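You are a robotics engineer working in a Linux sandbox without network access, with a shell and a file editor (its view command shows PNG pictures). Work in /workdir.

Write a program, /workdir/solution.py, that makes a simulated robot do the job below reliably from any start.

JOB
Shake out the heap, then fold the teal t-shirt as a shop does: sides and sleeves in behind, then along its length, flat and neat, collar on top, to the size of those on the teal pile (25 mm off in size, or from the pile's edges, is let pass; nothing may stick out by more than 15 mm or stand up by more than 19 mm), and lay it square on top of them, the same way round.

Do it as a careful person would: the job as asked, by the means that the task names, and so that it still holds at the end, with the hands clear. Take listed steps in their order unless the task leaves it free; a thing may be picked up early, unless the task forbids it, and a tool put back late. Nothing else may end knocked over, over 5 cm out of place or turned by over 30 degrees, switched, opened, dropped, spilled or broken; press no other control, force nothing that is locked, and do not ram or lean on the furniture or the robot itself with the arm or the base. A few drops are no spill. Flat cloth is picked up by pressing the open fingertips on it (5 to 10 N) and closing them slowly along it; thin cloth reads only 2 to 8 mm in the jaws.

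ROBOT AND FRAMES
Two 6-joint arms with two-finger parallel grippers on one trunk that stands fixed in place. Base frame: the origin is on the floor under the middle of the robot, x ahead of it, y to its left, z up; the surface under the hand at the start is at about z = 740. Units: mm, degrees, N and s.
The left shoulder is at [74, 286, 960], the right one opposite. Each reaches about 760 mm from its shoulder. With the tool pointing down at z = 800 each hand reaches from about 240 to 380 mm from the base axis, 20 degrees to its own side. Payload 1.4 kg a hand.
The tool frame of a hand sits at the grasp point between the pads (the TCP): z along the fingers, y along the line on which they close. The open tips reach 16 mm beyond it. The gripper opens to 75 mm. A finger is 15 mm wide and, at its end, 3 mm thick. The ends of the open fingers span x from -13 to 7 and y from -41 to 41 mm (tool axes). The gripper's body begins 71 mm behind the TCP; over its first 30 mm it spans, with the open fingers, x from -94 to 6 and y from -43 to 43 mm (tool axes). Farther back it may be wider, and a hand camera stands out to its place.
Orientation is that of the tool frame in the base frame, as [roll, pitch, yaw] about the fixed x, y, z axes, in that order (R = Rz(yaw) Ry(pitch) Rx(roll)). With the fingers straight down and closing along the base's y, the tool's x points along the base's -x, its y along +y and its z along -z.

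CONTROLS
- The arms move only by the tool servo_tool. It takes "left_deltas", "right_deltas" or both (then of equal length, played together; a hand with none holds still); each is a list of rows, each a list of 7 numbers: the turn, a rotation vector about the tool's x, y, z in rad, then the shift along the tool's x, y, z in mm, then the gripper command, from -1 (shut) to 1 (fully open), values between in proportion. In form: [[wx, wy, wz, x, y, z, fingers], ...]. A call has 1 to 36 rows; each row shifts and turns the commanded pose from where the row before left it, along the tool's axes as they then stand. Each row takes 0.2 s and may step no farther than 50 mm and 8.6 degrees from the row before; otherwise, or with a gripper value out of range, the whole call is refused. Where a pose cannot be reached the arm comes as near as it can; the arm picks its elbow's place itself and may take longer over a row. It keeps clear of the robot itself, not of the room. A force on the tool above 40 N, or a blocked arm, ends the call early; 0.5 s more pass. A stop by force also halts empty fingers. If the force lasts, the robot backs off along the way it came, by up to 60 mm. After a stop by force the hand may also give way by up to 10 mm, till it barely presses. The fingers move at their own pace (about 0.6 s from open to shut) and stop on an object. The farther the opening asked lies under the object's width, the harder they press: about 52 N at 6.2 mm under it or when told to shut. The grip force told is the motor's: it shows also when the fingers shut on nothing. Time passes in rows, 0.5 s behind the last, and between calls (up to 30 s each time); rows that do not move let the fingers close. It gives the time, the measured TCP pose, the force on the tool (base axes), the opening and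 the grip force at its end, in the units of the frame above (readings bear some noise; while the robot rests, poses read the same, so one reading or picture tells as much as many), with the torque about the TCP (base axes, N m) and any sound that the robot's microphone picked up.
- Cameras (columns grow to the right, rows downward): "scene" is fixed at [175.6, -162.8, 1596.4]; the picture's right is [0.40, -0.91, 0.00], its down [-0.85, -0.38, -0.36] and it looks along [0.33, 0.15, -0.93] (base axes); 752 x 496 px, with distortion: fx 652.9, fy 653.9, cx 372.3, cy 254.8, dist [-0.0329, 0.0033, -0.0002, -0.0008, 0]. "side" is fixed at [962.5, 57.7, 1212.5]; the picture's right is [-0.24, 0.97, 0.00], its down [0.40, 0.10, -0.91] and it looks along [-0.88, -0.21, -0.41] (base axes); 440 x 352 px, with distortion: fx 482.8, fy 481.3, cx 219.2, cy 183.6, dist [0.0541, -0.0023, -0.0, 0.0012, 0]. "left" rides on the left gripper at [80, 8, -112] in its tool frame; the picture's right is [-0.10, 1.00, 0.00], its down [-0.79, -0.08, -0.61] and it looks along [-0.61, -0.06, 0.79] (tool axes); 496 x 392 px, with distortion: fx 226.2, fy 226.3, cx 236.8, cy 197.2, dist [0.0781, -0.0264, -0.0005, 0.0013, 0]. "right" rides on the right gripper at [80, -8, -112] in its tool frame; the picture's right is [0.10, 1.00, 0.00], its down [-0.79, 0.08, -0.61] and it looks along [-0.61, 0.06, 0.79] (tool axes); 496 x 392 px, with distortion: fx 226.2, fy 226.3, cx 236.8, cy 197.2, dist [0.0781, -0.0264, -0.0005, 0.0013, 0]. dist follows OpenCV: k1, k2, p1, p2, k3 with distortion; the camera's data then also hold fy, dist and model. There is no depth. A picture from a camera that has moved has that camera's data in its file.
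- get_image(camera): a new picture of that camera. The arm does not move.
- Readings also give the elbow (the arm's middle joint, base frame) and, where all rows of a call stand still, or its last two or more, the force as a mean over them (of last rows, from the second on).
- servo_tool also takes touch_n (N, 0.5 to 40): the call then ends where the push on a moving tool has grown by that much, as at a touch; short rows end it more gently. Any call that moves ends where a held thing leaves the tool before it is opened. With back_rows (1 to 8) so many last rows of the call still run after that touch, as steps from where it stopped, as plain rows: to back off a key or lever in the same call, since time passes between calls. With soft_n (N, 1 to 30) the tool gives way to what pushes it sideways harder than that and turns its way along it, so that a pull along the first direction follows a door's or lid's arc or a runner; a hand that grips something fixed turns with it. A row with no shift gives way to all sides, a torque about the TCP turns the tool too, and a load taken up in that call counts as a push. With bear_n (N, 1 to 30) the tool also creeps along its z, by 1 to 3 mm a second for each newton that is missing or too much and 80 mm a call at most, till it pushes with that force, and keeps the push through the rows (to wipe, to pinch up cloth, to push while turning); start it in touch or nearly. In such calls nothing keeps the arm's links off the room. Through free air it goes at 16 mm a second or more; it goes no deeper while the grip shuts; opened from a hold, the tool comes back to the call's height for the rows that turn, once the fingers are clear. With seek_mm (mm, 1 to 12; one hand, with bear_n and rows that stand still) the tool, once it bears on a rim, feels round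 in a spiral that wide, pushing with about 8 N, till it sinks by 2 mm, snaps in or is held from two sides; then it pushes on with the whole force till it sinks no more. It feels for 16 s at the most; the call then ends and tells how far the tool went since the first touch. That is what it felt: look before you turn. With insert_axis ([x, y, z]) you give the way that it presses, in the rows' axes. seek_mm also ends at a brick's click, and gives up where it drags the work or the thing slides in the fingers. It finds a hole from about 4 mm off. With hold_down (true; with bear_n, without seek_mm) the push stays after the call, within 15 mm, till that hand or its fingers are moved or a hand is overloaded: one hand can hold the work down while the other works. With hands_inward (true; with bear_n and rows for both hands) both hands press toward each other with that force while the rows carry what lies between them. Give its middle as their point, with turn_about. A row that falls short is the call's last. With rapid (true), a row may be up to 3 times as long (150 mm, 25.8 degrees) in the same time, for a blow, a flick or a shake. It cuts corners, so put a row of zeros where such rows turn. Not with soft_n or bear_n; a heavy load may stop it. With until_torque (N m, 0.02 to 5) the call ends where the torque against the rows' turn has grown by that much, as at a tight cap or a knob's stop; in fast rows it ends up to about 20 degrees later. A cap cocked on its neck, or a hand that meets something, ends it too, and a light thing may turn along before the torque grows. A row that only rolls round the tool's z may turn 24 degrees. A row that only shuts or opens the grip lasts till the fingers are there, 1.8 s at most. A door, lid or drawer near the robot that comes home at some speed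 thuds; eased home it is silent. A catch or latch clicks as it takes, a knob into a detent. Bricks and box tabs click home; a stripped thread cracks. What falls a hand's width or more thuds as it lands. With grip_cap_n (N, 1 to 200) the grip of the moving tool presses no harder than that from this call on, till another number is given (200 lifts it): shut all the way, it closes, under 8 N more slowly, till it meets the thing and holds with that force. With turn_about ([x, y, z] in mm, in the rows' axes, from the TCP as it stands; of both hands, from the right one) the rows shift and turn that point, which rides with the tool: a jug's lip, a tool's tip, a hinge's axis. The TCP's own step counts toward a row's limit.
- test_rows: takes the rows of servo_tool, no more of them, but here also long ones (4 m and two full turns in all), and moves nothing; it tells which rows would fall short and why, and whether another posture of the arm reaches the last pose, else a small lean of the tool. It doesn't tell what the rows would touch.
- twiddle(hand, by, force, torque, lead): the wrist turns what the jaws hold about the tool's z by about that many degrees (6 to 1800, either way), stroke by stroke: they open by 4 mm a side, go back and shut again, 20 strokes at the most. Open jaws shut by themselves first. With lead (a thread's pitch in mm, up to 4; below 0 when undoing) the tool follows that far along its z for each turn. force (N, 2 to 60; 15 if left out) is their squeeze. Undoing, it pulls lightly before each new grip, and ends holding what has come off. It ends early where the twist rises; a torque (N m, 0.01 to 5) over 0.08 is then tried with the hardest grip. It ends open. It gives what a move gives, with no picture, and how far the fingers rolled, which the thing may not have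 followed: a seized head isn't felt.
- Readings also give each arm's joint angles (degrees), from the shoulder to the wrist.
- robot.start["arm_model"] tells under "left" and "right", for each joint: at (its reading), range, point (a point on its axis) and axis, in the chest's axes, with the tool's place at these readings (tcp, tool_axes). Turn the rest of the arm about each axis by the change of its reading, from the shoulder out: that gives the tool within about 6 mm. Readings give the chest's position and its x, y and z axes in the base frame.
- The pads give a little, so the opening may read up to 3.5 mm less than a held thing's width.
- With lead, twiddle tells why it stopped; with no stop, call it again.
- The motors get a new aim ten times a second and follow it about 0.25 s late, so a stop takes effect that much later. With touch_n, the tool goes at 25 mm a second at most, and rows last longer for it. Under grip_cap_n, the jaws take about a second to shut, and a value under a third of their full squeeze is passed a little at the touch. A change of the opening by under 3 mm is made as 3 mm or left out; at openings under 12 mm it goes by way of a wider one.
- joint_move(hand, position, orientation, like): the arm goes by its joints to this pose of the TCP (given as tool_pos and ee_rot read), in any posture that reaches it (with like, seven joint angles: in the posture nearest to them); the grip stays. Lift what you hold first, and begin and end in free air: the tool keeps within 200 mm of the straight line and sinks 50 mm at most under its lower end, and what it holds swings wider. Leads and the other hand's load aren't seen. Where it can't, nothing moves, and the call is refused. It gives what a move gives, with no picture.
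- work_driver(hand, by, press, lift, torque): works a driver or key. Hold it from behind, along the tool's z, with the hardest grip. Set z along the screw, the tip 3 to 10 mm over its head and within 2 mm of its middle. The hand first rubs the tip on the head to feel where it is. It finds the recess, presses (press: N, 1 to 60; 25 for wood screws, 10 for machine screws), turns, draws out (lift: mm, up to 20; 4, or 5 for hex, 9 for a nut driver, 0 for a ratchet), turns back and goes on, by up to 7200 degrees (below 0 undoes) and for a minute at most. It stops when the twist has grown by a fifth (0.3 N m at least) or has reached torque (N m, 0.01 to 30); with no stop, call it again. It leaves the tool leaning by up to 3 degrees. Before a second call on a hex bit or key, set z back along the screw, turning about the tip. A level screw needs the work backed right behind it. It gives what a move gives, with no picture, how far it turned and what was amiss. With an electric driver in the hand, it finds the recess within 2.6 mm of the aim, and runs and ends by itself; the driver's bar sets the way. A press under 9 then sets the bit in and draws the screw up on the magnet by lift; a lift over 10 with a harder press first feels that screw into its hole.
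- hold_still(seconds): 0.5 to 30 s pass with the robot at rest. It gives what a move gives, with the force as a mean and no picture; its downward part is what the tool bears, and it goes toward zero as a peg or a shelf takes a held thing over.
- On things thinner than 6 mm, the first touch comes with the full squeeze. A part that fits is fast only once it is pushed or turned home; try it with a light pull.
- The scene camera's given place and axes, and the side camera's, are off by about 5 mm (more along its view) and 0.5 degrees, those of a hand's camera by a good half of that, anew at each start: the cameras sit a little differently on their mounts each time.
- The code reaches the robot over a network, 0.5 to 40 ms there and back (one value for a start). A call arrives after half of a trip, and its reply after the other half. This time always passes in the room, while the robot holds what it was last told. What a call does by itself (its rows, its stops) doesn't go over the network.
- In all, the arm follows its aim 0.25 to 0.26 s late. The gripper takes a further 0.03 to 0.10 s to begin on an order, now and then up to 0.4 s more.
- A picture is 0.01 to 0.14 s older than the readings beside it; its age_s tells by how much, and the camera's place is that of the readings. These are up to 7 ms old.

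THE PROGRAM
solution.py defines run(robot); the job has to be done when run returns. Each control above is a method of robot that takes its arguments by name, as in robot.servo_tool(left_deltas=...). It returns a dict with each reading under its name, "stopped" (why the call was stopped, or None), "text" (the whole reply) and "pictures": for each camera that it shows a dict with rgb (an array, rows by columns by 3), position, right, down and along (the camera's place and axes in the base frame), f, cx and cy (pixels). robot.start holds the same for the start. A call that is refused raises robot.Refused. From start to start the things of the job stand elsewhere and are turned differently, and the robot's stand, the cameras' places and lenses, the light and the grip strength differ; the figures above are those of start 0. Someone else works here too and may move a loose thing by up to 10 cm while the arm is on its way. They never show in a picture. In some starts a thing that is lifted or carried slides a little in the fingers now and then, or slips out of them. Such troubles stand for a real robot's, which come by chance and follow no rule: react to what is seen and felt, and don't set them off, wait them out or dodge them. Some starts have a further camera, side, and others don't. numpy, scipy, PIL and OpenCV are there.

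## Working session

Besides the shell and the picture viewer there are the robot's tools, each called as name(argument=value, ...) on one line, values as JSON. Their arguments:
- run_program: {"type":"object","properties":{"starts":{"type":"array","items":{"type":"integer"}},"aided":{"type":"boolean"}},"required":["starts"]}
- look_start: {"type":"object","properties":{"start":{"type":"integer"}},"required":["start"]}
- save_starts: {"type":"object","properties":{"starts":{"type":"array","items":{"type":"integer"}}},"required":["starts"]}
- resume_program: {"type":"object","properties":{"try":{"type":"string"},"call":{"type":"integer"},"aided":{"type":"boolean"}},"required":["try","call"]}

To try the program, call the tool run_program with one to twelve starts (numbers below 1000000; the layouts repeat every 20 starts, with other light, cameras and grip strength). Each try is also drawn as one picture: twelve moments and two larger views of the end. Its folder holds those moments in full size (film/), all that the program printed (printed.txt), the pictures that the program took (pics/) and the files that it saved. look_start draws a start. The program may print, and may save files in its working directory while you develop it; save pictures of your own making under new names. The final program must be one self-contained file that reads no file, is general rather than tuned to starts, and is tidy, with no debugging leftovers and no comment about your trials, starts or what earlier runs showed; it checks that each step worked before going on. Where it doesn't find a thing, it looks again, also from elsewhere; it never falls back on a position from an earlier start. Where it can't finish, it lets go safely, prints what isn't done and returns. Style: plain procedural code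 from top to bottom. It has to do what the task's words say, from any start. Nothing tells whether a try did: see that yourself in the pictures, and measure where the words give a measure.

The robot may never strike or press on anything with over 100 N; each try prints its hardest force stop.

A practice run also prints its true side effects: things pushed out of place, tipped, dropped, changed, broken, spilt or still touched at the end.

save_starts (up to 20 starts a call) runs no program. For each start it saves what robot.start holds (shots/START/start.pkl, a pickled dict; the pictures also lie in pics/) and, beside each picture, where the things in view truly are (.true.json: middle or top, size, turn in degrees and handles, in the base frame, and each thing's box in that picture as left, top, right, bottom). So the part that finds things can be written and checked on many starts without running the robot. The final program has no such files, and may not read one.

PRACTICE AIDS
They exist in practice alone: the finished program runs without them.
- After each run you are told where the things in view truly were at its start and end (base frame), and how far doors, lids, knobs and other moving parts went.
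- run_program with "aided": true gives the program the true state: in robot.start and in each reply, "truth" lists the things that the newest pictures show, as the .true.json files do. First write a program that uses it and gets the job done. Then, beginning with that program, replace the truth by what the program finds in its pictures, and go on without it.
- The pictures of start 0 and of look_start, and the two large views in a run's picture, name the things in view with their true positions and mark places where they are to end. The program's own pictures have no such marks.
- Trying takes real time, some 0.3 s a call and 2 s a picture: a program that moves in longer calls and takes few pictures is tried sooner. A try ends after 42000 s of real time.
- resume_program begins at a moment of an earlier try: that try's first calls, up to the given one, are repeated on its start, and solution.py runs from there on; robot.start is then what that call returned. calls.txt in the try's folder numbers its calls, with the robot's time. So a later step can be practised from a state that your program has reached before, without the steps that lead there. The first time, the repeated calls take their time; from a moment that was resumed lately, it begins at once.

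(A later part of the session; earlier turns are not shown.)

```bash
cd /workdir; ls; ls w w/parts; wc -l w/parts/*.py; cat w/parts/a_motion.py
```

```text
pics
runs
shots
solution.py
start0
w
w:
__pycache__
cal0.png
cal1.py
cal13.png
cal19.png
cal3.png
cal4.png
cal7.png
cal9.pkl
cal_20.pkl
cal_21.pkl
cal_22.pkl
cal_24.pkl
cal_25.pkl
cal_27.pkl
cal_29.pkl
cal_32.pkl
cal_33.pkl
cal_34.pkl
cal_38.pkl
cal_39.pkl
dev.py
devlog.py
devrun.py
fake.py
jo10.pkl
jo9.pkl
kin.py
lg.py
m_scene0.png
m_scene1.png
m_side.png
mont.py
o.png
o1
o2
parts
parts_A
sight.pkl
surv.py
surv2.py
t.png
t1.py
t2.py
t3.py
t4.py
t5.py
t_bed.py
t_cal.py
t_fake.py
t_jo.py
t_jo2.py
t_jo3.py
t_jo4.py
t_jo5.py
t_jo6.py
t_jo7.py
t_jo8.py
t_m.py
t_ov.py
u.py
v.png
v1.png
v1.py
v2.png
v2.py
v3.py
v4.py
vl.py

w/parts:
__pycache__
a_motion.py
b_see.py
c_hands.py
d_shirt.py
  165 w/parts/a_motion.py
  299 w/parts/b_see.py
  201 w/parts/c_hands.py
  309 w/parts/d_shirt.py
  974 total
import cv2
import numpy as np
from scipy import ndimage
from scipy.optimize import least_squares
from scipy.spatial.transform import Rotation

TABLE_Z = 740.0
HANDS = ("left", "right")
SIDE = {"left": 1.0, "right": -1.0}
UP = np.array([0.0, 0.0, 1.0])

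# Joint ranges that are used (turntable, shoulder, elbow, wrist pitch, wrist yaw, roll).
JOINT_LOW = np.array([-100, -80, 27, -84, -80, -115.0])
JOINT_HIGH = np.array([100, 112, 160, 85, 80, 115.0])
REST = {"left": (-8, -10, 85, 75, 0, 0), "right": (0, -10, 85, 75, 0, 0)}

robot = None
aim = {}        # hand -> [position, rotation, grip], as last commanded
readings = {}   # the newest readings
holding = set()   # the hands that hold cloth
# How things truly stand against their readings. For a hand: the six joints' offsets (degrees) and the
# arm's shift (mm); then, for every camera, its turn (degrees) and shift (mm) on its mount.
errors = {"left": np.zeros(15), "right": np.zeros(15), "scene": np.zeros(6)}


class Trouble(Exception):
    """A step did not work; the hands let go and the job is looked at anew."""


# ---------------------------------------------------------------- arm geometry

def unit(degrees):
    return np.array([np.cos(np.radians(degrees)), np.sin(np.radians(degrees))])


def bearing(v):
    return np.degrees(np.arctan2(v[1], v[0]))


def wrap(degrees):
    return (degrees + 180) % 360 - 180


def at_height(xy, z):
    return np.array([xy[0], xy[1], z], float)


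def shoulder(hand):
    return np.array([60.0, 300.0 * SIDE[hand], 960.0])


def tool_axes(heading, tilt):
    """Fingers down, swung up by tilt towards heading; the jaws close level and across it."""
    h, t = np.broadcast_arrays(np.radians(heading), np.radians(tilt))
    z = np.stack([np.sin(t) * np.cos(h), np.sin(t) * np.sin(h), -np.cos(t)], -1)
    y = np.stack([-np.sin(h), np.cos(h), np.zeros(h.shape)], -1)
    return np.stack([np.cross(y, z), y, z], -1)


def joints_for(hand, position, axes):
    """Joint angles for one pose, or for a stack of poses."""
    x, z = axes[..., 0], axes[..., 2]
    wrist = position - 166.2 * z - 44.4 * x - shoulder(hand)
    turn = np.arctan2(wrist[..., 1], wrist[..., 0])
    out = np.stack([np.cos(turn), np.sin(turn), np.zeros(turn.shape)], -1)
    yaw = np.arcsin(np.clip((z * np.cross(UP, out)).sum(-1), -1, 1))
    pitch = (np.arctan2((z * out).sum(-1), z[..., 2]) + np.pi / 2) % (2 * np.pi) - np.pi / 2
    r = np.hypot(wrist[..., 0], wrist[..., 1]) - 20 - 74 * np.sin(pitch)
    h = wrist[..., 2] - 74 * np.cos(pitch)
    bend = np.arccos(np.clip((r * r + h * h - 264 ** 2 - 252.3 ** 2) / (2 * 264 * 252.3), -1, 1))
    lift = np.arctan2(r, h) - np.arctan2(252.3 * np.sin(bend), 264 + 252.3 * np.cos(bend))
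    elbow = bend + np.radians(13.76)
    x0 = np.cos(pitch)[..., None] * out - np.sin(pitch)[..., None] * UP
    roll = np.arctan2((x * np.cross(z, x0)).sum(-1), (x * x0).sum(-1))
    return np.degrees(np.stack([turn, lift, elbow, pitch - lift - elbow, yaw, roll], -1))


def pose_for(hand, joints):
    turn, lift, elbow, wrist_pitch, yaw, roll = np.radians(joints)
    out = np.array([np.cos(turn), np.sin(turn), 0.0])
    pitch = lift + elbow + wrist_pitch
    upper, fore, last, x0 = (np.sin(a) * out + np.cos(a) * UP
                             for a in (lift, lift + elbow - np.radians(13.76), pitch, pitch + np.pi / 2))
    wrist = shoulder(hand) + 20 * out + 264 * upper + 252.3 * fore + 74 * last
    z = np.cos(yaw) * last + np.sin(yaw) * np.cross(UP, out)
    x = np.cos(roll) * x0 + np.sin(roll) * np.cross(z, x0)
    return wrist + 166.2 * z + 44.4 * x, np.stack([x, np.cross(z, x), z], 1)


def arm_shift(hand, error):
    """The arms are set up so that the joints' offsets do not move a hand that points down straight ahead."""
    ahead = np.array([0, 20, 108, 52, 0, 0.0])
    return error[6:9] + pose_for(hand, ahead)[0] - pose_for(hand, ahead + error[:6])[0]


def true_pose(hand, joints, error=None):
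    error = errors[hand] if error is None else error
    position, axes = pose_for(hand, joints + error[:6])
    return position + arm_shift(hand, error), axes


def true_joints(hand, position, axes):
    """The joint readings at which the tool truly has this pose."""
    return joints_for(hand, position - arm_shift(hand, errors[hand]), axes) - errors[hand][:6]


def in_range(joints):
    return ((joints >= JOINT_LOW) & (joints <= JOINT_HIGH)).all(-1)


# ---------------------------------------------------------------- moving

def measured(hand):
    return np.array(readings[hand + "_tool_pos"], float)


def adopt_measured(hand):
    aim[hand][0] = measured(hand)
    aim[hand][1] = Rotation.from_euler("xyz", readings[hand + "_ee_rot"], degrees=True).as_matrix()


def play(poses, grip=None):
    """Runs the hands through their poses, one a row, and checks that they got there."""
    count = len(next(iter(poses.values())))
    for first in range(0, count, 36):
        deltas = {}
        for hand, path in poses.items():
            rows = []
            for position, axes in path[first:first + 36]:
                last_position, last_axes, last_grip = aim[hand]
                aim[hand] = [position, axes, last_grip if grip is None or hand in holding else grip]
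                rows.append([*Rotation.from_matrix(last_axes.T @ axes).as_rotvec(),
                             *(last_axes.T @ (position - last_position)), aim[hand][2]])
            deltas[hand + "_deltas"] = np.array(rows, float).tolist()
        steps = np.vstack(list(deltas.values()))
        rapid = bool(np.linalg.norm(steps[:, 3:6], axis=1).max() > 49
                     or np.linalg.norm(steps[:, :3], axis=1).max() > np.radians(8.4))
        reply = robot.servo_tool(rapid=rapid, **deltas)
        readings.update(reply)
        astray = any(np.linalg.norm(measured(hand) - aim[hand][0]) > 70 for hand in poses)
        if reply["stopped"] or astray or "out of reach" in reply["text"]:
            for hand in poses:
                adopt_measured(hand)
            raise Trouble(reply["stopped"] or "an arm fell short of its aim")
        for hand in holding:
            if readings[hand + "_grip_width"] < 0.5:
                raise Trouble(f"the {hand} hand has lost the cloth")


def sweep(routes, pace=100, grip=None, rest=0):
    """Moves the hands together through lists of joint angles, at most pace mm a row."""
    current = {hand: joints_for(hand, *aim[hand][:2]) for hand in routes}
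    poses = {hand: [] for hand in routes}
    for leg in zip(*routes.values()):
        goal = dict(zip(routes, np.array(leg, float)))
        count = 1
        for hand in routes:
            samples = [pose_for(hand, q) for q in np.linspace(current[hand], goal[hand], 7)]
            for (p0, r0), (p1, r1) in zip(samples, samples[1:]):
                turn = np.degrees(Rotation.from_matrix(r0.T @ r1).magnitude())
                count = max(count, int(np.ceil(6 * max(np.linalg.norm(p1 - p0) / pace, turn / 20))))
        for hand in routes:
            poses[hand] += [pose_for(hand, q) for q in np.linspace(current[hand], goal[hand], count + 1)[1:]]
        current = goal
    play({hand: path + path[-1:] * rest for hand, path in poses.items()}, grip)
```

```bash
cd /workdir; cat w/parts/b_see.py
```

```text
from a_motion import *
# ---------------------------------------------------------------- outlines on the table

TABLE_SIZE = (800.0, 1400.0)
BOARD_SIZE = (392.0, 322.0)
PILE_SIZE = (372.0, 286.0)
PILE_Z = TABLE_Z + 47
# Landmarks: their size, the layer of a picture that shows their edge, its height and its least step.
TABLE = {"table": (TABLE_SIZE, "light", TABLE_Z, 0.12)}
BOARD = {"board": (BOARD_SIZE, "wood", TABLE_Z + 5, 0.35)}

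# The map of the table top: cell size, and the place of every cell.
CELL = 2.5
MAP_ORIGIN = np.array([50.0, -1000.0])
MAP_XY = MAP_ORIGIN + CELL * np.moveaxis(np.mgrid[:440, :640], 0, -1)


def rectangle(length, width):
    return np.array([(-1, -1), (1, -1), (1, 1), (-1, 1), (-1, -1)]) * (length / 2, width / 2)


def turned(points, degrees):
    c, s = unit(degrees)
    return np.asarray(points, float) @ np.array([[c, s], [-s, c]])


def placed(points, pose):
    """From a thing's own frame to the base frame; pose is x, y and turn."""
    return turned(points, pose[2]) + pose[:2]


def local(points, pose):
    return turned(np.asarray(points, float) - pose[:2], -pose[2])


def inside(points, pose, size, margin=0):
    return (np.abs(local(points, pose)) < np.array(size) / 2 - margin).all(-1)


def beads(corners, spacing):
    """Points along a counter-clockwise line of corners, and their outward normals."""
    points, normals = [], []
    for a, b in zip(corners[:-1], corners[1:]):
        length = np.linalg.norm(b - a)
        count = max(1, round(length / spacing))
        points += [a + (b - a) * (k + 0.5) / count for k in range(count)]
        normals += [turned((b - a) / length, -90)] * count
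    return np.array(points), np.array(normals)


def on_map(field, points):
    cells = (np.asarray(points, float) - MAP_ORIGIN) / CELL
    return ndimage.map_coordinates(np.asarray(field, np.float32), np.moveaxis(cells, -1, 0).reshape(2, -1),
                                   order=1).reshape(cells.shape[:-1])


def slopes_of(field, band):
    """The field's gradient on a map of half the size, smoothed over band mm; nan counts as no slope."""
    slopes = np.gradient(cv2.GaussianBlur(np.asarray(field, np.float32), (5, 5), 1)[::2, ::2])
    return np.array([cv2.GaussianBlur(np.nan_to_num(slope), (0, 0), band / CELL / 2) for slope in slopes])


def best_poses(slopes, points, normals, turns):
    """For each turn, the place where a field falls off most across the outline; best first."""
    shape = (384, 480)
    spectra = np.fft.rfft2(slopes, shape)
    found = []
    for turn in turns:
        cells = np.round(turned(points, turn) / (2 * CELL)).astype(int) % shape
        kernel = np.zeros((2, *shape), np.float32)
        np.add.at(kernel, (slice(None), *cells.T), -turned(normals, turn).T)
        score = np.fft.irfft2((spectra * np.fft.rfft2(kernel).conj()).sum(0), shape)
        score = score[:slopes.shape[1], :slopes.shape[2]]
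        cell = np.unravel_index(score.argmax(), score.shape)
        found.append((score[cell], np.array([*(MAP_ORIGIN + 2 * CELL * np.array(cell)), turn])))
    return [pose for _, pose in sorted(found, key=lambda item: -item[0])]


def edge_offsets(value_at, points, normals, reach, least):
    """How far along each normal the value falls most steeply; nan where it does not."""
    steps = np.arange(-reach - 4, reach + 4.01, 1.0)
    values = value_at(points[:, None] + normals[:, None] * steps[:, None])
    falls = ndimage.gaussian_filter1d(values[:, :-8] - values[:, 8:], 1.5, axis=1)
    best = np.nan_to_num(falls).argmax(1)
    sure = (falls[np.arange(len(best)), best] > least) & (best > 0) & (best < falls.shape[1] - 1)
    return np.where(sure, steps[best + 4], np.nan)


def settle(field, points, normals, pose, reaches=(25, 12, 8)):
    """Draws an outline onto the field's edge; gives the pose and what is left at each point."""
    def offsets(reach):
        return edge_offsets(lambda p: on_map(field, p), placed(points, pose), turned(normals, pose[2]), reach, 0.3)

    pose = np.array(pose, float)
    for reach in reaches:
        off = offsets(reach)
        sure = np.isfinite(off)
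        if sure.sum() < 5:
            break
        across = turned(normals[sure], pose[2])
        goal = placed(points[sure], pose) + across * off[sure, None]
        pose = pose + least_squares(
            lambda step: np.r_[((placed(points[sure], pose + step) - goal) * across).sum(1), 0.05 * step],
            np.zeros(3), loss="cauchy", f_scale=reach / 3).x
    return pose, offsets(30)


# ---------------------------------------------------------------- seeing

# Two postures of both arms; their four pictures cover the part of the table that is in reach.
VIEWS = ({"left": (2, 25, 79, 71, -43, -100), "right": (52, -2, 91, 74, -28, -106)},
         {"left": (-55, 3, 69, 79, 37, 110), "right": (-16, 24, 60, 82, -24, -110)})
# Lower views, like the stances of the work, that serve to calibrate the arms: left x, y, heading, tilt.
NEAR_VIEWS = ((300, 300, 0, 0), (600, 300, 0, 30), (300, 200, 60, 0), (350, 330, -70, 0))
# What the shut gripper hides of its own camera's picture, in focal lengths from the centre.
GRIPPER_SHADOW = np.array([(-0.08, -0.22), (0.08, -0.22), (0.38, 0.22), (0.44, 0.41), (0.86, 0.45),
                           (0.86, 1.5), (-0.86, 1.5), (-0.86, 0.45), (-0.44, 0.41), (-0.38, 0.22)])
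BEAM = (160.0, 440.0, 900.0)   # how far the robot's own beam reaches ahead, sideways and up

# How large each part of a camera's error is likely to be.
HAND_SPREAD = np.array([0.5, 0.5, 0.5, 3.5, 1.5, 3.5, 2.5, 2.5, 2.5, 0.3, 0.3, 0.3, 2, 2, 2.5])
SPREAD = {"left": HAND_SPREAD, "right": HAND_SPREAD, "scene": np.array([0.35, 0.35, 0.35, 3.5, 3.5, 3.5])}

world = {}   # the poses of the table, the board and the pile, as last seen


def prepare(picture, camera, joints=None):
    """Adds to a picture its brightness, tealness and woodness, and how far each pixel is from its rims."""
    rgb = picture["rgb"].astype(np.float32)
    clear = np.ones(rgb.shape[:2], np.uint8)
    if camera in HANDS:
        shadow = GRIPPER_SHADOW * picture["f"] + (picture["cx"], picture["cy"])
        cv2.fillPoly(clear, [shadow.round().astype(np.int32)], 0)
    bright, spread = rgb.mean(2), np.ptp(rgb, axis=2)
    plain = (clear > 0) & (spread < 0.35 * bright)
    white = np.median(rgb[plain & (bright >= np.percentile(bright[plain], 60))], axis=0)
    red, green, blue = np.moveaxis(cv2.GaussianBlur(rgb / white, (0, 0), 0.6), -1, 0)
    light = np.log((red + green + blue) / 3 + 0.05)
    teal = np.clip((np.minimum(green, 1.15 * blue) - red) / (green + red + 0.08) / 0.27, 0, 1)
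    return {**picture, "camera": camera, "joints": joints,
            "colour": np.dstack([red, green, blue]),
            "light": light, "teal": teal,
            "cloth": np.where((teal < 0.4) & (light < -1.1), np.float32("nan"), teal),
            "wood": np.clip((red - blue) / (red + blue + 0.15) / 0.27, 0, 1),
            "clear": cv2.distanceTransform(np.pad(clear, 1), cv2.DIST_L2, 3)[1:-1, 1:-1]}


def eye(picture, error=None):
    """True place and axes of the camera that took a picture."""
    camera = picture["camera"]
    error = errors[camera] if error is None else error
    place, axes = np.array(picture["position"]), np.array([picture["right"], picture["down"], picture["along"]]).T
    if camera in HANDS:
        read_tool, read_axes = pose_for(camera, picture["joints"])
        true_tool, true_axes = true_pose(camera, picture["joints"], error)
        turn = true_axes @ read_axes.T
        place, axes = true_tool + turn @ (place - read_tool), turn @ axes
    return place + axes @ error[-3:], axes @ cv2.Rodrigues(np.radians(error[-6:-3]))[0]


def in_picture(picture, layer, points, z, error=None):
    """A layer of the picture at points of a level plane; nan where these are not in view."""
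    place, axes = eye(picture, error)
    rays = (points - place[:2]) @ axes[:2] + (z - place[2]) * axes[2]
    x, y = np.moveaxis(np.clip(rays[..., :2] / np.maximum(rays[..., 2:], 1), -1.4, 1.4), -1, 0)
    k1, k2, p1, p2, k3 = picture["dist"]
    r2 = x * x + y * y
    scale = 1 + k1 * r2 + k2 * r2 ** 2 + k3 * r2 ** 3
    u = (picture["f"] * (x * scale + 2 * p1 * x * y + p2 * (r2 + 2 * x * x)) + picture["cx"]).astype(np.float32)
    v = (picture["fy"] * (y * scale + p1 * (r2 + 2 * y * y) + 2 * p2 * x * y) + picture["cy"]).astype(np.float32)
    passing = place[:2] + (points - place[:2]) * (place[2] - BEAM[2]) / (place[2] - z)
    hidden = (passing[..., 0] < BEAM[0]) & (np.abs(passing[..., 1]) < BEAM[1])
    values = cv2.remap(picture[layer], u, v, cv2.INTER_LINEAR)
    values[hidden | (r2 > 1.95) | (cv2.remap(picture["clear"], u, v, cv2.INTER_LINEAR) < 2)] = np.nan
    return values


def chart(pictures, layer, z, past_pile=False):
    """Maps a layer at height z, each cell mostly from the picture that sees it best; nan where none does."""
    total, weights = 0, 0
    for picture in pictures:
        place, _ = eye(picture)
        slant = np.linalg.norm(MAP_XY - place[:2], axis=-1) / (place[2] - z)
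        margin = np.nan_to_num(in_picture(picture, "clear", MAP_XY, z))
        values = in_picture(picture, layer, MAP_XY, z)
        weight = np.minimum(margin / 15, 1) ** 2 / (0.4 + slant ** 2) ** 4
        if past_pile:
            for height in (z, PILE_Z):
                passing = place[:2] + (MAP_XY - place[:2]) * (place[2] - height) / (place[2] - z)
                weight *= ~inside(passing, world["board"], BOARD_SIZE, -5)
        weight = (weight[..., None] if values.ndim == 3 else weight) * np.isfinite(values)
        total, weights = total + weight * np.nan_to_num(values), weights + weight
    return (total / np.where(weights > 1e-8, weights, np.nan)).astype(np.float32)


def sightings(picture, landmarks, reach):
    """Rays to where a picture shows the landmarks' edges, with the points of the edges that they belong to."""
    place, axes = eye(picture)
    for name, (size, layer, z, least) in landmarks.items():
        points, normals = beads(rectangle(*size), 12)
        where, across = placed(points, world[name]), turned(normals, world[name][2])
        off = edge_offsets(lambda p: in_picture(picture, layer, p, z), where, across, reach, least)
        rays = np.c_[where + across * off[:, None], np.full(len(off), z)] - place
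        pixel = np.maximum((rays ** 2).sum(1) / (place[2] - z) / 230, 1.2)
        shaded = (normals[:, 0] > 0.5) & (name == "table")   # the wall's shadow blurs the far edge
        sure = pixel < 9
        yield name, z, rays[sure] @ axes, points[sure], normals[sure], (pixel + 12 * shaded)[sure]


def align(pictures, landmarks, reaches, cameras=()):
    """Adjusts the landmarks' poses, and these cameras' errors, till all pictures agree on the landmarks' edges."""
    unknowns = {**{camera: errors[camera] for camera in cameras}, **{name: world[name] for name in landmarks}}
    state = np.concatenate(list(unknowns.values()))
    cuts = np.cumsum([len(value) for value in unknowns.values()])[:-1]
    prior = np.diag(np.concatenate([SPREAD[camera] ** -2 for camera in cameras] + [np.zeros(3 * len(landmarks))]))

    def misfit(values):
        trial, terms = dict(zip(unknowns, np.split(values, cuts))), []
        for picture, edges in zip(pictures, seen):
            place, axes = eye(picture, trial.get(picture["camera"]))
            for name, z, rays, points, normals, pixel in edges:
                rays = rays @ axes.T
                hits = place[:2] + rays[:, :2] * (z - place[2]) / rays[:, 2:]
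                terms.append(((local(hits, trial[name]) - points) * normals).sum(1) / pixel)
        return np.concatenate(terms)

    for reach in reaches:
        seen = [list(sightings(picture, landmarks, reach)) for picture in pictures]
        off = misfit(state)
        slopes = np.array([misfit(state + nudge) - off for nudge in 0.01 * np.eye(len(state))]).T / 0.01
        step = np.zeros(len(state))
        for tolerance in np.geomspace(reach / 3, max(0.5, reach / 12), 12):
            weighted = slopes.T * 0.3 / tolerance ** 2 / (1 + ((off + slopes @ step) / tolerance) ** 2)
            step = -np.linalg.solve(weighted @ slopes + prior + 1e-3 * np.eye(len(state)),
                                    weighted @ off + prior @ state)
        state = state + step
        for name, value in zip(unknowns, np.split(state, cuts)):
            (errors if name in errors else world)[name] = value


def best_wrist(pictures, landmarks):
    """Tries all likely offsets of a wrist and gives those that show the landmarks' edges best."""
    trials = np.mgrid[-9:9.1:1, -4:4.1:1, -10:10.1:1.25].reshape(3, -1).T @ np.eye(3, len(HAND_SPREAD), 3)
    oddness = ((trials / HAND_SPREAD) ** 2).sum(1)
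    trials, score = trials[oddness < 10], -oddness[oddness < 10] / 4
    for name, (size, layer, z, least) in landmarks.items():
        points, normals = beads(rectangle(*size), 25)
        where, across = placed(points, world[name]), turned(normals, world[name][2])
        line = where[:, None] + across[:, None] * np.array([-35, -12, 12])[:, None]
        for index, trial in enumerate(trials):
            for picture in pictures:
                deep, inside, outside = in_picture(picture, layer, line, z, trial).T
                score[index] += np.nansum(np.clip((inside - outside) / least, 0, 2) * (deep > outside))
    return trials[score.argmax()]


def calibrate(high, low):
    """Finds the table, the board, and how the arms and cameras truly stand against their readings."""
    slopes = sum(slopes_of(in_picture(picture, "light", MAP_XY, TABLE_Z), 20) for picture in high)
    world["table"] = best_poses(slopes, *beads(rectangle(*TABLE_SIZE), 20), range(-30, 31, 2))[0]
    align(high, TABLE, (80, 60, 40, 20), errors)
    slopes = sum(slopes_of(in_picture(picture, "teal", MAP_XY, PILE_Z), 15) for picture in high)
    world["board"] = best_poses(slopes, *beads(rectangle(*PILE_SIZE), 10), range(-44, 45, 2))[0]
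    align(high, TABLE | BOARD, (35, 20), errors)
    for hand in HANDS:
        errors[hand] = best_wrist([picture for picture in high if picture["camera"] == hand], TABLE | BOARD)
    align(high + low, TABLE | BOARD, (30, 25, 20, 12, 8, 6, 6), errors)


def find_board(pictures):
    wood = np.where(inside(MAP_XY, world["table"], TABLE_SIZE, -40), chart(pictures, "wood", TABLE_Z + 5), np.nan)
    world["board"] = best_poses(slopes_of(wood, 5), *beads(rectangle(*BOARD_SIZE), 10), range(-44, 45, 2))[0]
    align(pictures, BOARD, (15, 8, 6))


def take_picture(camera):
    joints = joints_for(camera, *aim[camera][:2]) if camera in HANDS else None
    return prepare(robot.get_image(camera=camera)["pictures"][camera], camera, joints)


def look(hands=HANDS):
    """Pictures of the table from above, by the cameras of these empty hands."""
    pictures = []
    for view in VIEWS:
        sweep({hand: [view[hand]] for hand in hands}, grip=-1, rest=1)
        pictures += [take_picture(hand) for hand in hands]
    sweep({hand: [REST[hand]] for hand in hands})
    return pictures


def find_bearings():
    """Looks from above and from nearby, and calibrates by what is seen."""
    high, low = [take_picture("scene")] + look(), []
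    for x, y, heading, tilt in NEAR_VIEWS:
        sweep({hand: [joints_for(hand, np.array([x, y * SIDE[hand], 940.0]), tool_axes(heading * SIDE[hand], tilt))]
               for hand in HANDS}, rest=1)
        low += [take_picture(hand) for hand in HANDS]
    sweep({hand: [REST[hand]] for hand in HANDS})
    calibrate(high, low)
```

```bash
cd /workdir; cat w/parts/c_hands.py
```

```text
from b_see import *
# ---------------------------------------------------------------- working with the fingertips

FINGER = 14.0   # from the grasp point to where cloth is held, along the fingers
SLANT = 0.55   # how far off square the board can be pushed
SWIVELS, TILTS = np.meshgrid(np.arange(-90, 91, 5.0), np.arange(-30, 124, 3.0), indexing="ij")


def tip_of(hand, read=False):
    """Where the fingertips are told to be, or where they are read to be, corrected."""
    axes = Rotation.from_euler("xyz", readings[hand + "_ee_rot"], degrees=True).as_matrix()
    position, axes = true_pose(hand, joints_for(hand, *((measured(hand), axes) if read else aim[hand][:2])))
    return position + FINGER * axes[:, 2]


def stance(hand):
    """Heading and tilt of the tool, as it is told to be."""
    axes = true_pose(hand, joints_for(hand, *aim[hand][:2]))[1]
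    heading = wrap(bearing(axes[:, 1]) - 90)
    return heading, np.degrees(np.arctan2(axes[:2, 2] @ unit(heading), -axes[2, 2]))


def options(hand, tip, heading, firmness=1.0, floor=TABLE_Z):
    """Joint angles and awkwardness of every stance that puts the fingertips here; inf where none does."""
    axes = tool_axes(heading + SWIVELS, TILTS)
    tool = tip - FINGER * axes[..., 2]
    joints = true_joints(hand, tool, axes)
    room = np.minimum(joints - JOINT_LOW, JOINT_HIGH - joints)
    camera, wrist = tool + axes @ (100, 0, -112), tool + axes @ (-44, 0, -166)
    clear = camera[..., 2] - min(0, tip[2] - floor - 6) > floor + 22
    for part, margin in ((camera, 5), (wrist, 35)):
        clear &= (np.abs(part) > np.add(BEAM, (0, 30, 30)) + margin).any(-1)
        clear &= local(part[..., :2], world["table"])[..., 1] < TABLE_SIZE[1] / 2 + 50 - margin
    cost = firmness * (SWIVELS / 20) ** 2 + (TILTS / 50) ** 2 + (np.maximum(0, 10 - room) ** 2).sum(-1) / 60
    return joints, np.where(clear & (room.min(-1) > 0), cost, np.inf)


def awkwardness(hand, tip, heading=0.0, firmness=1.0, floor=TABLE_Z):
    return options(hand, tip, heading, firmness, floor)[1].min()


def postures(hand, tips, headings, firmness=1.0, floor=TABLE_Z, start=None):
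    """The smoothest and least awkward joint angles along a path of the fingertips."""
    def change(swivel, tilt):
        return ((SWIVELS - swivel) / 5) ** 2 + ((TILTS - tilt) / 6) ** 2

    totals, choices = [], []
    total = np.zeros(SWIVELS.shape) if start is None else change(start[0] - headings[0], start[1])
    steps = -np.add.outer(np.arange(-3, 4) ** 2, (np.arange(-6, 7) / 2) ** 2)
    for tip, heading in zip(tips, headings):
        joints, cost = options(hand, tip, heading, firmness, floor)
        total = ndimage.grey_erosion(total, structure=steps, mode="nearest") + cost
        if not np.isfinite(total.min()):
            raise Trouble(f"the {hand} hand cannot reach {np.round(tip)}")
        totals.append(total)
        choices.append(joints)
    path, onward = [], 0
    for total, joints in zip(totals[::-1], choices[::-1]):
        best = np.unravel_index((total + onward).argmin(), total.shape)
        onward = change(SWIVELS[best], TILTS[best])
        path.append(joints[best])
    return path[::-1]


def carry(paths, headings=None, pace=45, firmness=1.0, floor=TABLE_Z, grip=None, rest=0):
    """Moves the fingertips together along lines of points, turning evenly to the given headings."""
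    corners = {hand: np.array([tip_of(hand), *path], float) for hand, path in paths.items()}
    legs = np.max([np.linalg.norm(np.diff(points, axis=0), axis=1) for points in corners.values()], axis=0)
    turn = max(abs(heading - stance(hand)[0]) for hand, heading in headings.items()) if headings else 0
    counts = np.ceil(np.maximum(legs / pace, turn / 8 * legs / (legs.sum() + 1e-6))).clip(1).astype(int)
    poses = {}
    for hand, points in corners.items():
        tips = np.vstack([np.linspace(a, b, count + 1)[1:] for a, b, count in zip(points, points[1:], counts)])
        first = stance(hand)
        turning = np.linspace(first[0], headings[hand] if headings else first[0], len(tips) + 1)[1:]
        path = [pose_for(hand, joints) for joints in postures(hand, tips, turning, firmness, floor, first)]
        poses[hand] = path + path[-1:] * rest
    play(poses, grip)


def shift(moves, grip=None, rows=1):
    """Small moves of the hands that leave their turn as it is."""
    play({hand: [(aim[hand][0] + np.array(move) * k / rows, aim[hand][1]) for k in range(1, rows + 1)]
          for hand, move in moves.items()}, grip)


def retire(hands):
    """Takes empty hands up and back to where they rest."""
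    routes = {}
    for hand in hands:
        joints = joints_for(hand, *aim[hand][:2])
        raised = joints - (0, 25, 0, 0, 0, 0) if aim[hand][0][2] < 1000 else joints
        routes[hand] = [raised, REST[hand]]
    sweep(routes)


def peek(hand, spot):
    """A picture of the table around a spot, by the camera of an empty hand."""
    sweep({hand: postures(hand, [at_height(np.subtract(spot, (55, 0)), TABLE_Z + 290)], [0], 5)}, grip=-1, rest=1)
    return take_picture(hand)


def hover(spots, headings, firmness=1.0, floor=TABLE_Z, grip=0.2):
    """Brings open hands from above to just over their spots."""
    routes = {}
    for hand, spot in spots.items():
        tips = [at_height(spot, floor + height) for height in (190, 130, 70, 18)]
        routes[hand] = postures(hand, tips, [headings[hand]] * 4, firmness, floor)
    sweep({hand: route[:3] for hand, route in routes.items()}, grip=grip)
    sweep({hand: route[3:] for hand, route in routes.items()}, pace=30)


def pinch(spots, headings, opening=0.4, firmness=1.0, floor=TABLE_Z):
    """Presses the open fingertips on the cloth and shuts them along it, across the heading."""
    hover(spots, headings, firmness, floor, opening)
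    for depth in (14, 24):
        moves = {}
        for hand, spot in spots.items():
            softness = max(0, np.linalg.norm(spot - shoulder(hand)[:2]) - 400) / 22
            moves[hand] = at_height(0.7 * (spot - tip_of(hand, read=True)[:2]).clip(-10, 10),
                                    floor - depth - softness - tip_of(hand)[2])
        shift(moves, rows=3)
        shift({hand: (0, 0, 0) for hand in spots}, grip=-1)
        holding.update(hand for hand in spots if readings[hand + "_grip_width"] > 1)
        spots = {hand: spot for hand, spot in spots.items() if hand not in holding}
        if not spots:
            return
        shift({hand: (0, 0, floor + 25 - tip_of(hand)[2]) for hand in spots}, grip=opening, rows=3)
    raise Trouble("the fingers did not pick up the cloth")


def let_go(hands, floor=TABLE_Z):
    """Opens the hands and draws them up."""
    holding.difference_update(hands)
    shift({hand: (0, 0, 0) for hand in hands}, grip=-0.2)
    carry({hand: [tip_of(hand) + 40 * UP, at_height(tip_of(hand), max(tip_of(hand)[2] + 50, floor + 200))]
           for hand in hands}, firmness=0.3, floor=floor)


def gap():
    return np.linalg.norm(tip_of("left", read=True) - tip_of("right", read=True))


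def pull_taut():
    """Moves the hands apart till the cloth between them holds them back; gives its length."""
    across = tip_of("left") - tip_of("right")
    across /= np.linalg.norm(across)
    while gap() < 860:
        strain = np.linalg.norm(tip_of("left") - tip_of("right")) - gap()
        if strain > 30:
            return gap()
        carry({hand: [tip_of(hand) + (50 - strain) / 2 * SIDE[hand] * across] for hand in HANDS}, firmness=0.3)
    raise Trouble("the hands do not hold the same cloth")


def shake(hands, stroke, times=2):
    play({hand: [(aim[hand][0] + np.array(stroke) * out, aim[hand][1]) for out in (1, 1, 0, 0) * times]
          for hand in hands})


def farthest(hand, start, direction, z, most, heading):
    """How far from start, up to most, the fingertips reach with ease at height z."""
    for distance in np.arange(most, 0, -10.0):
        if awkwardness(hand, at_height(start + distance * unit(direction), z), heading, 0.3) < 7:
            return distance
    raise Trouble(f"the {hand} hand cannot reach out")


def moved(pose, step):
    """A pose shifted along its own axes."""
    return np.array([*placed(step, pose), pose[2]])


def push_line(board, goal):
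    """Where a fingertip starts, meets the board's edge and ends, to push it to the goal and turn it on the way."""
    move = local(goal[:2], board)
    way = np.array([np.clip(move[0] / abs(move[1]), -SLANT, SLANT), np.sign(move[1])])
    distance = min(abs(move[1]), 220)
    lever = np.radians(goal[2] - board[2]) * 110 / np.expm1(distance / 275)
    contact = -way * (BOARD_SIZE[1] / 2 + 3) + (np.clip(lever, -30, 30) * way[1], 0)
    for nearer in range(0, 121, 20):
        line = placed(contact - (nearer, 0) + np.outer([-16, 0, min(distance + 10, 240 - 1.5 * nearer)], way), board)
        if awkwardness("right", at_height(line[0], TABLE_Z), board[2], 10) < 8:
            return line
    raise Trouble("the board's edge is out of reach")


def move_board(goal, good):
    """Pushes the board towards a goal with the right hand's shut fingers till it is seen in a good place."""
    for _ in range(5):
        board = world["board"]
        if good(board) or abs(local(goal[:2], board)[1]) < 8:
            return
        start, contact, end = push_line(board, goal)
        hover({"right": start}, {"right": board[2]}, 10, grip=-1)
        carry({"right": [at_height(point, TABLE_Z + 1) for point in (start, end)]}, {"right": board[2]}, 15, 10)
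        clear = end + start - contact
        carry({"right": [at_height(clear, TABLE_Z + 10), at_height(clear, TABLE_Z + 190)]}, firmness=3)
        retire(["right"])
        find_board(look())
    raise Trouble("the board would not slide to its place")
```

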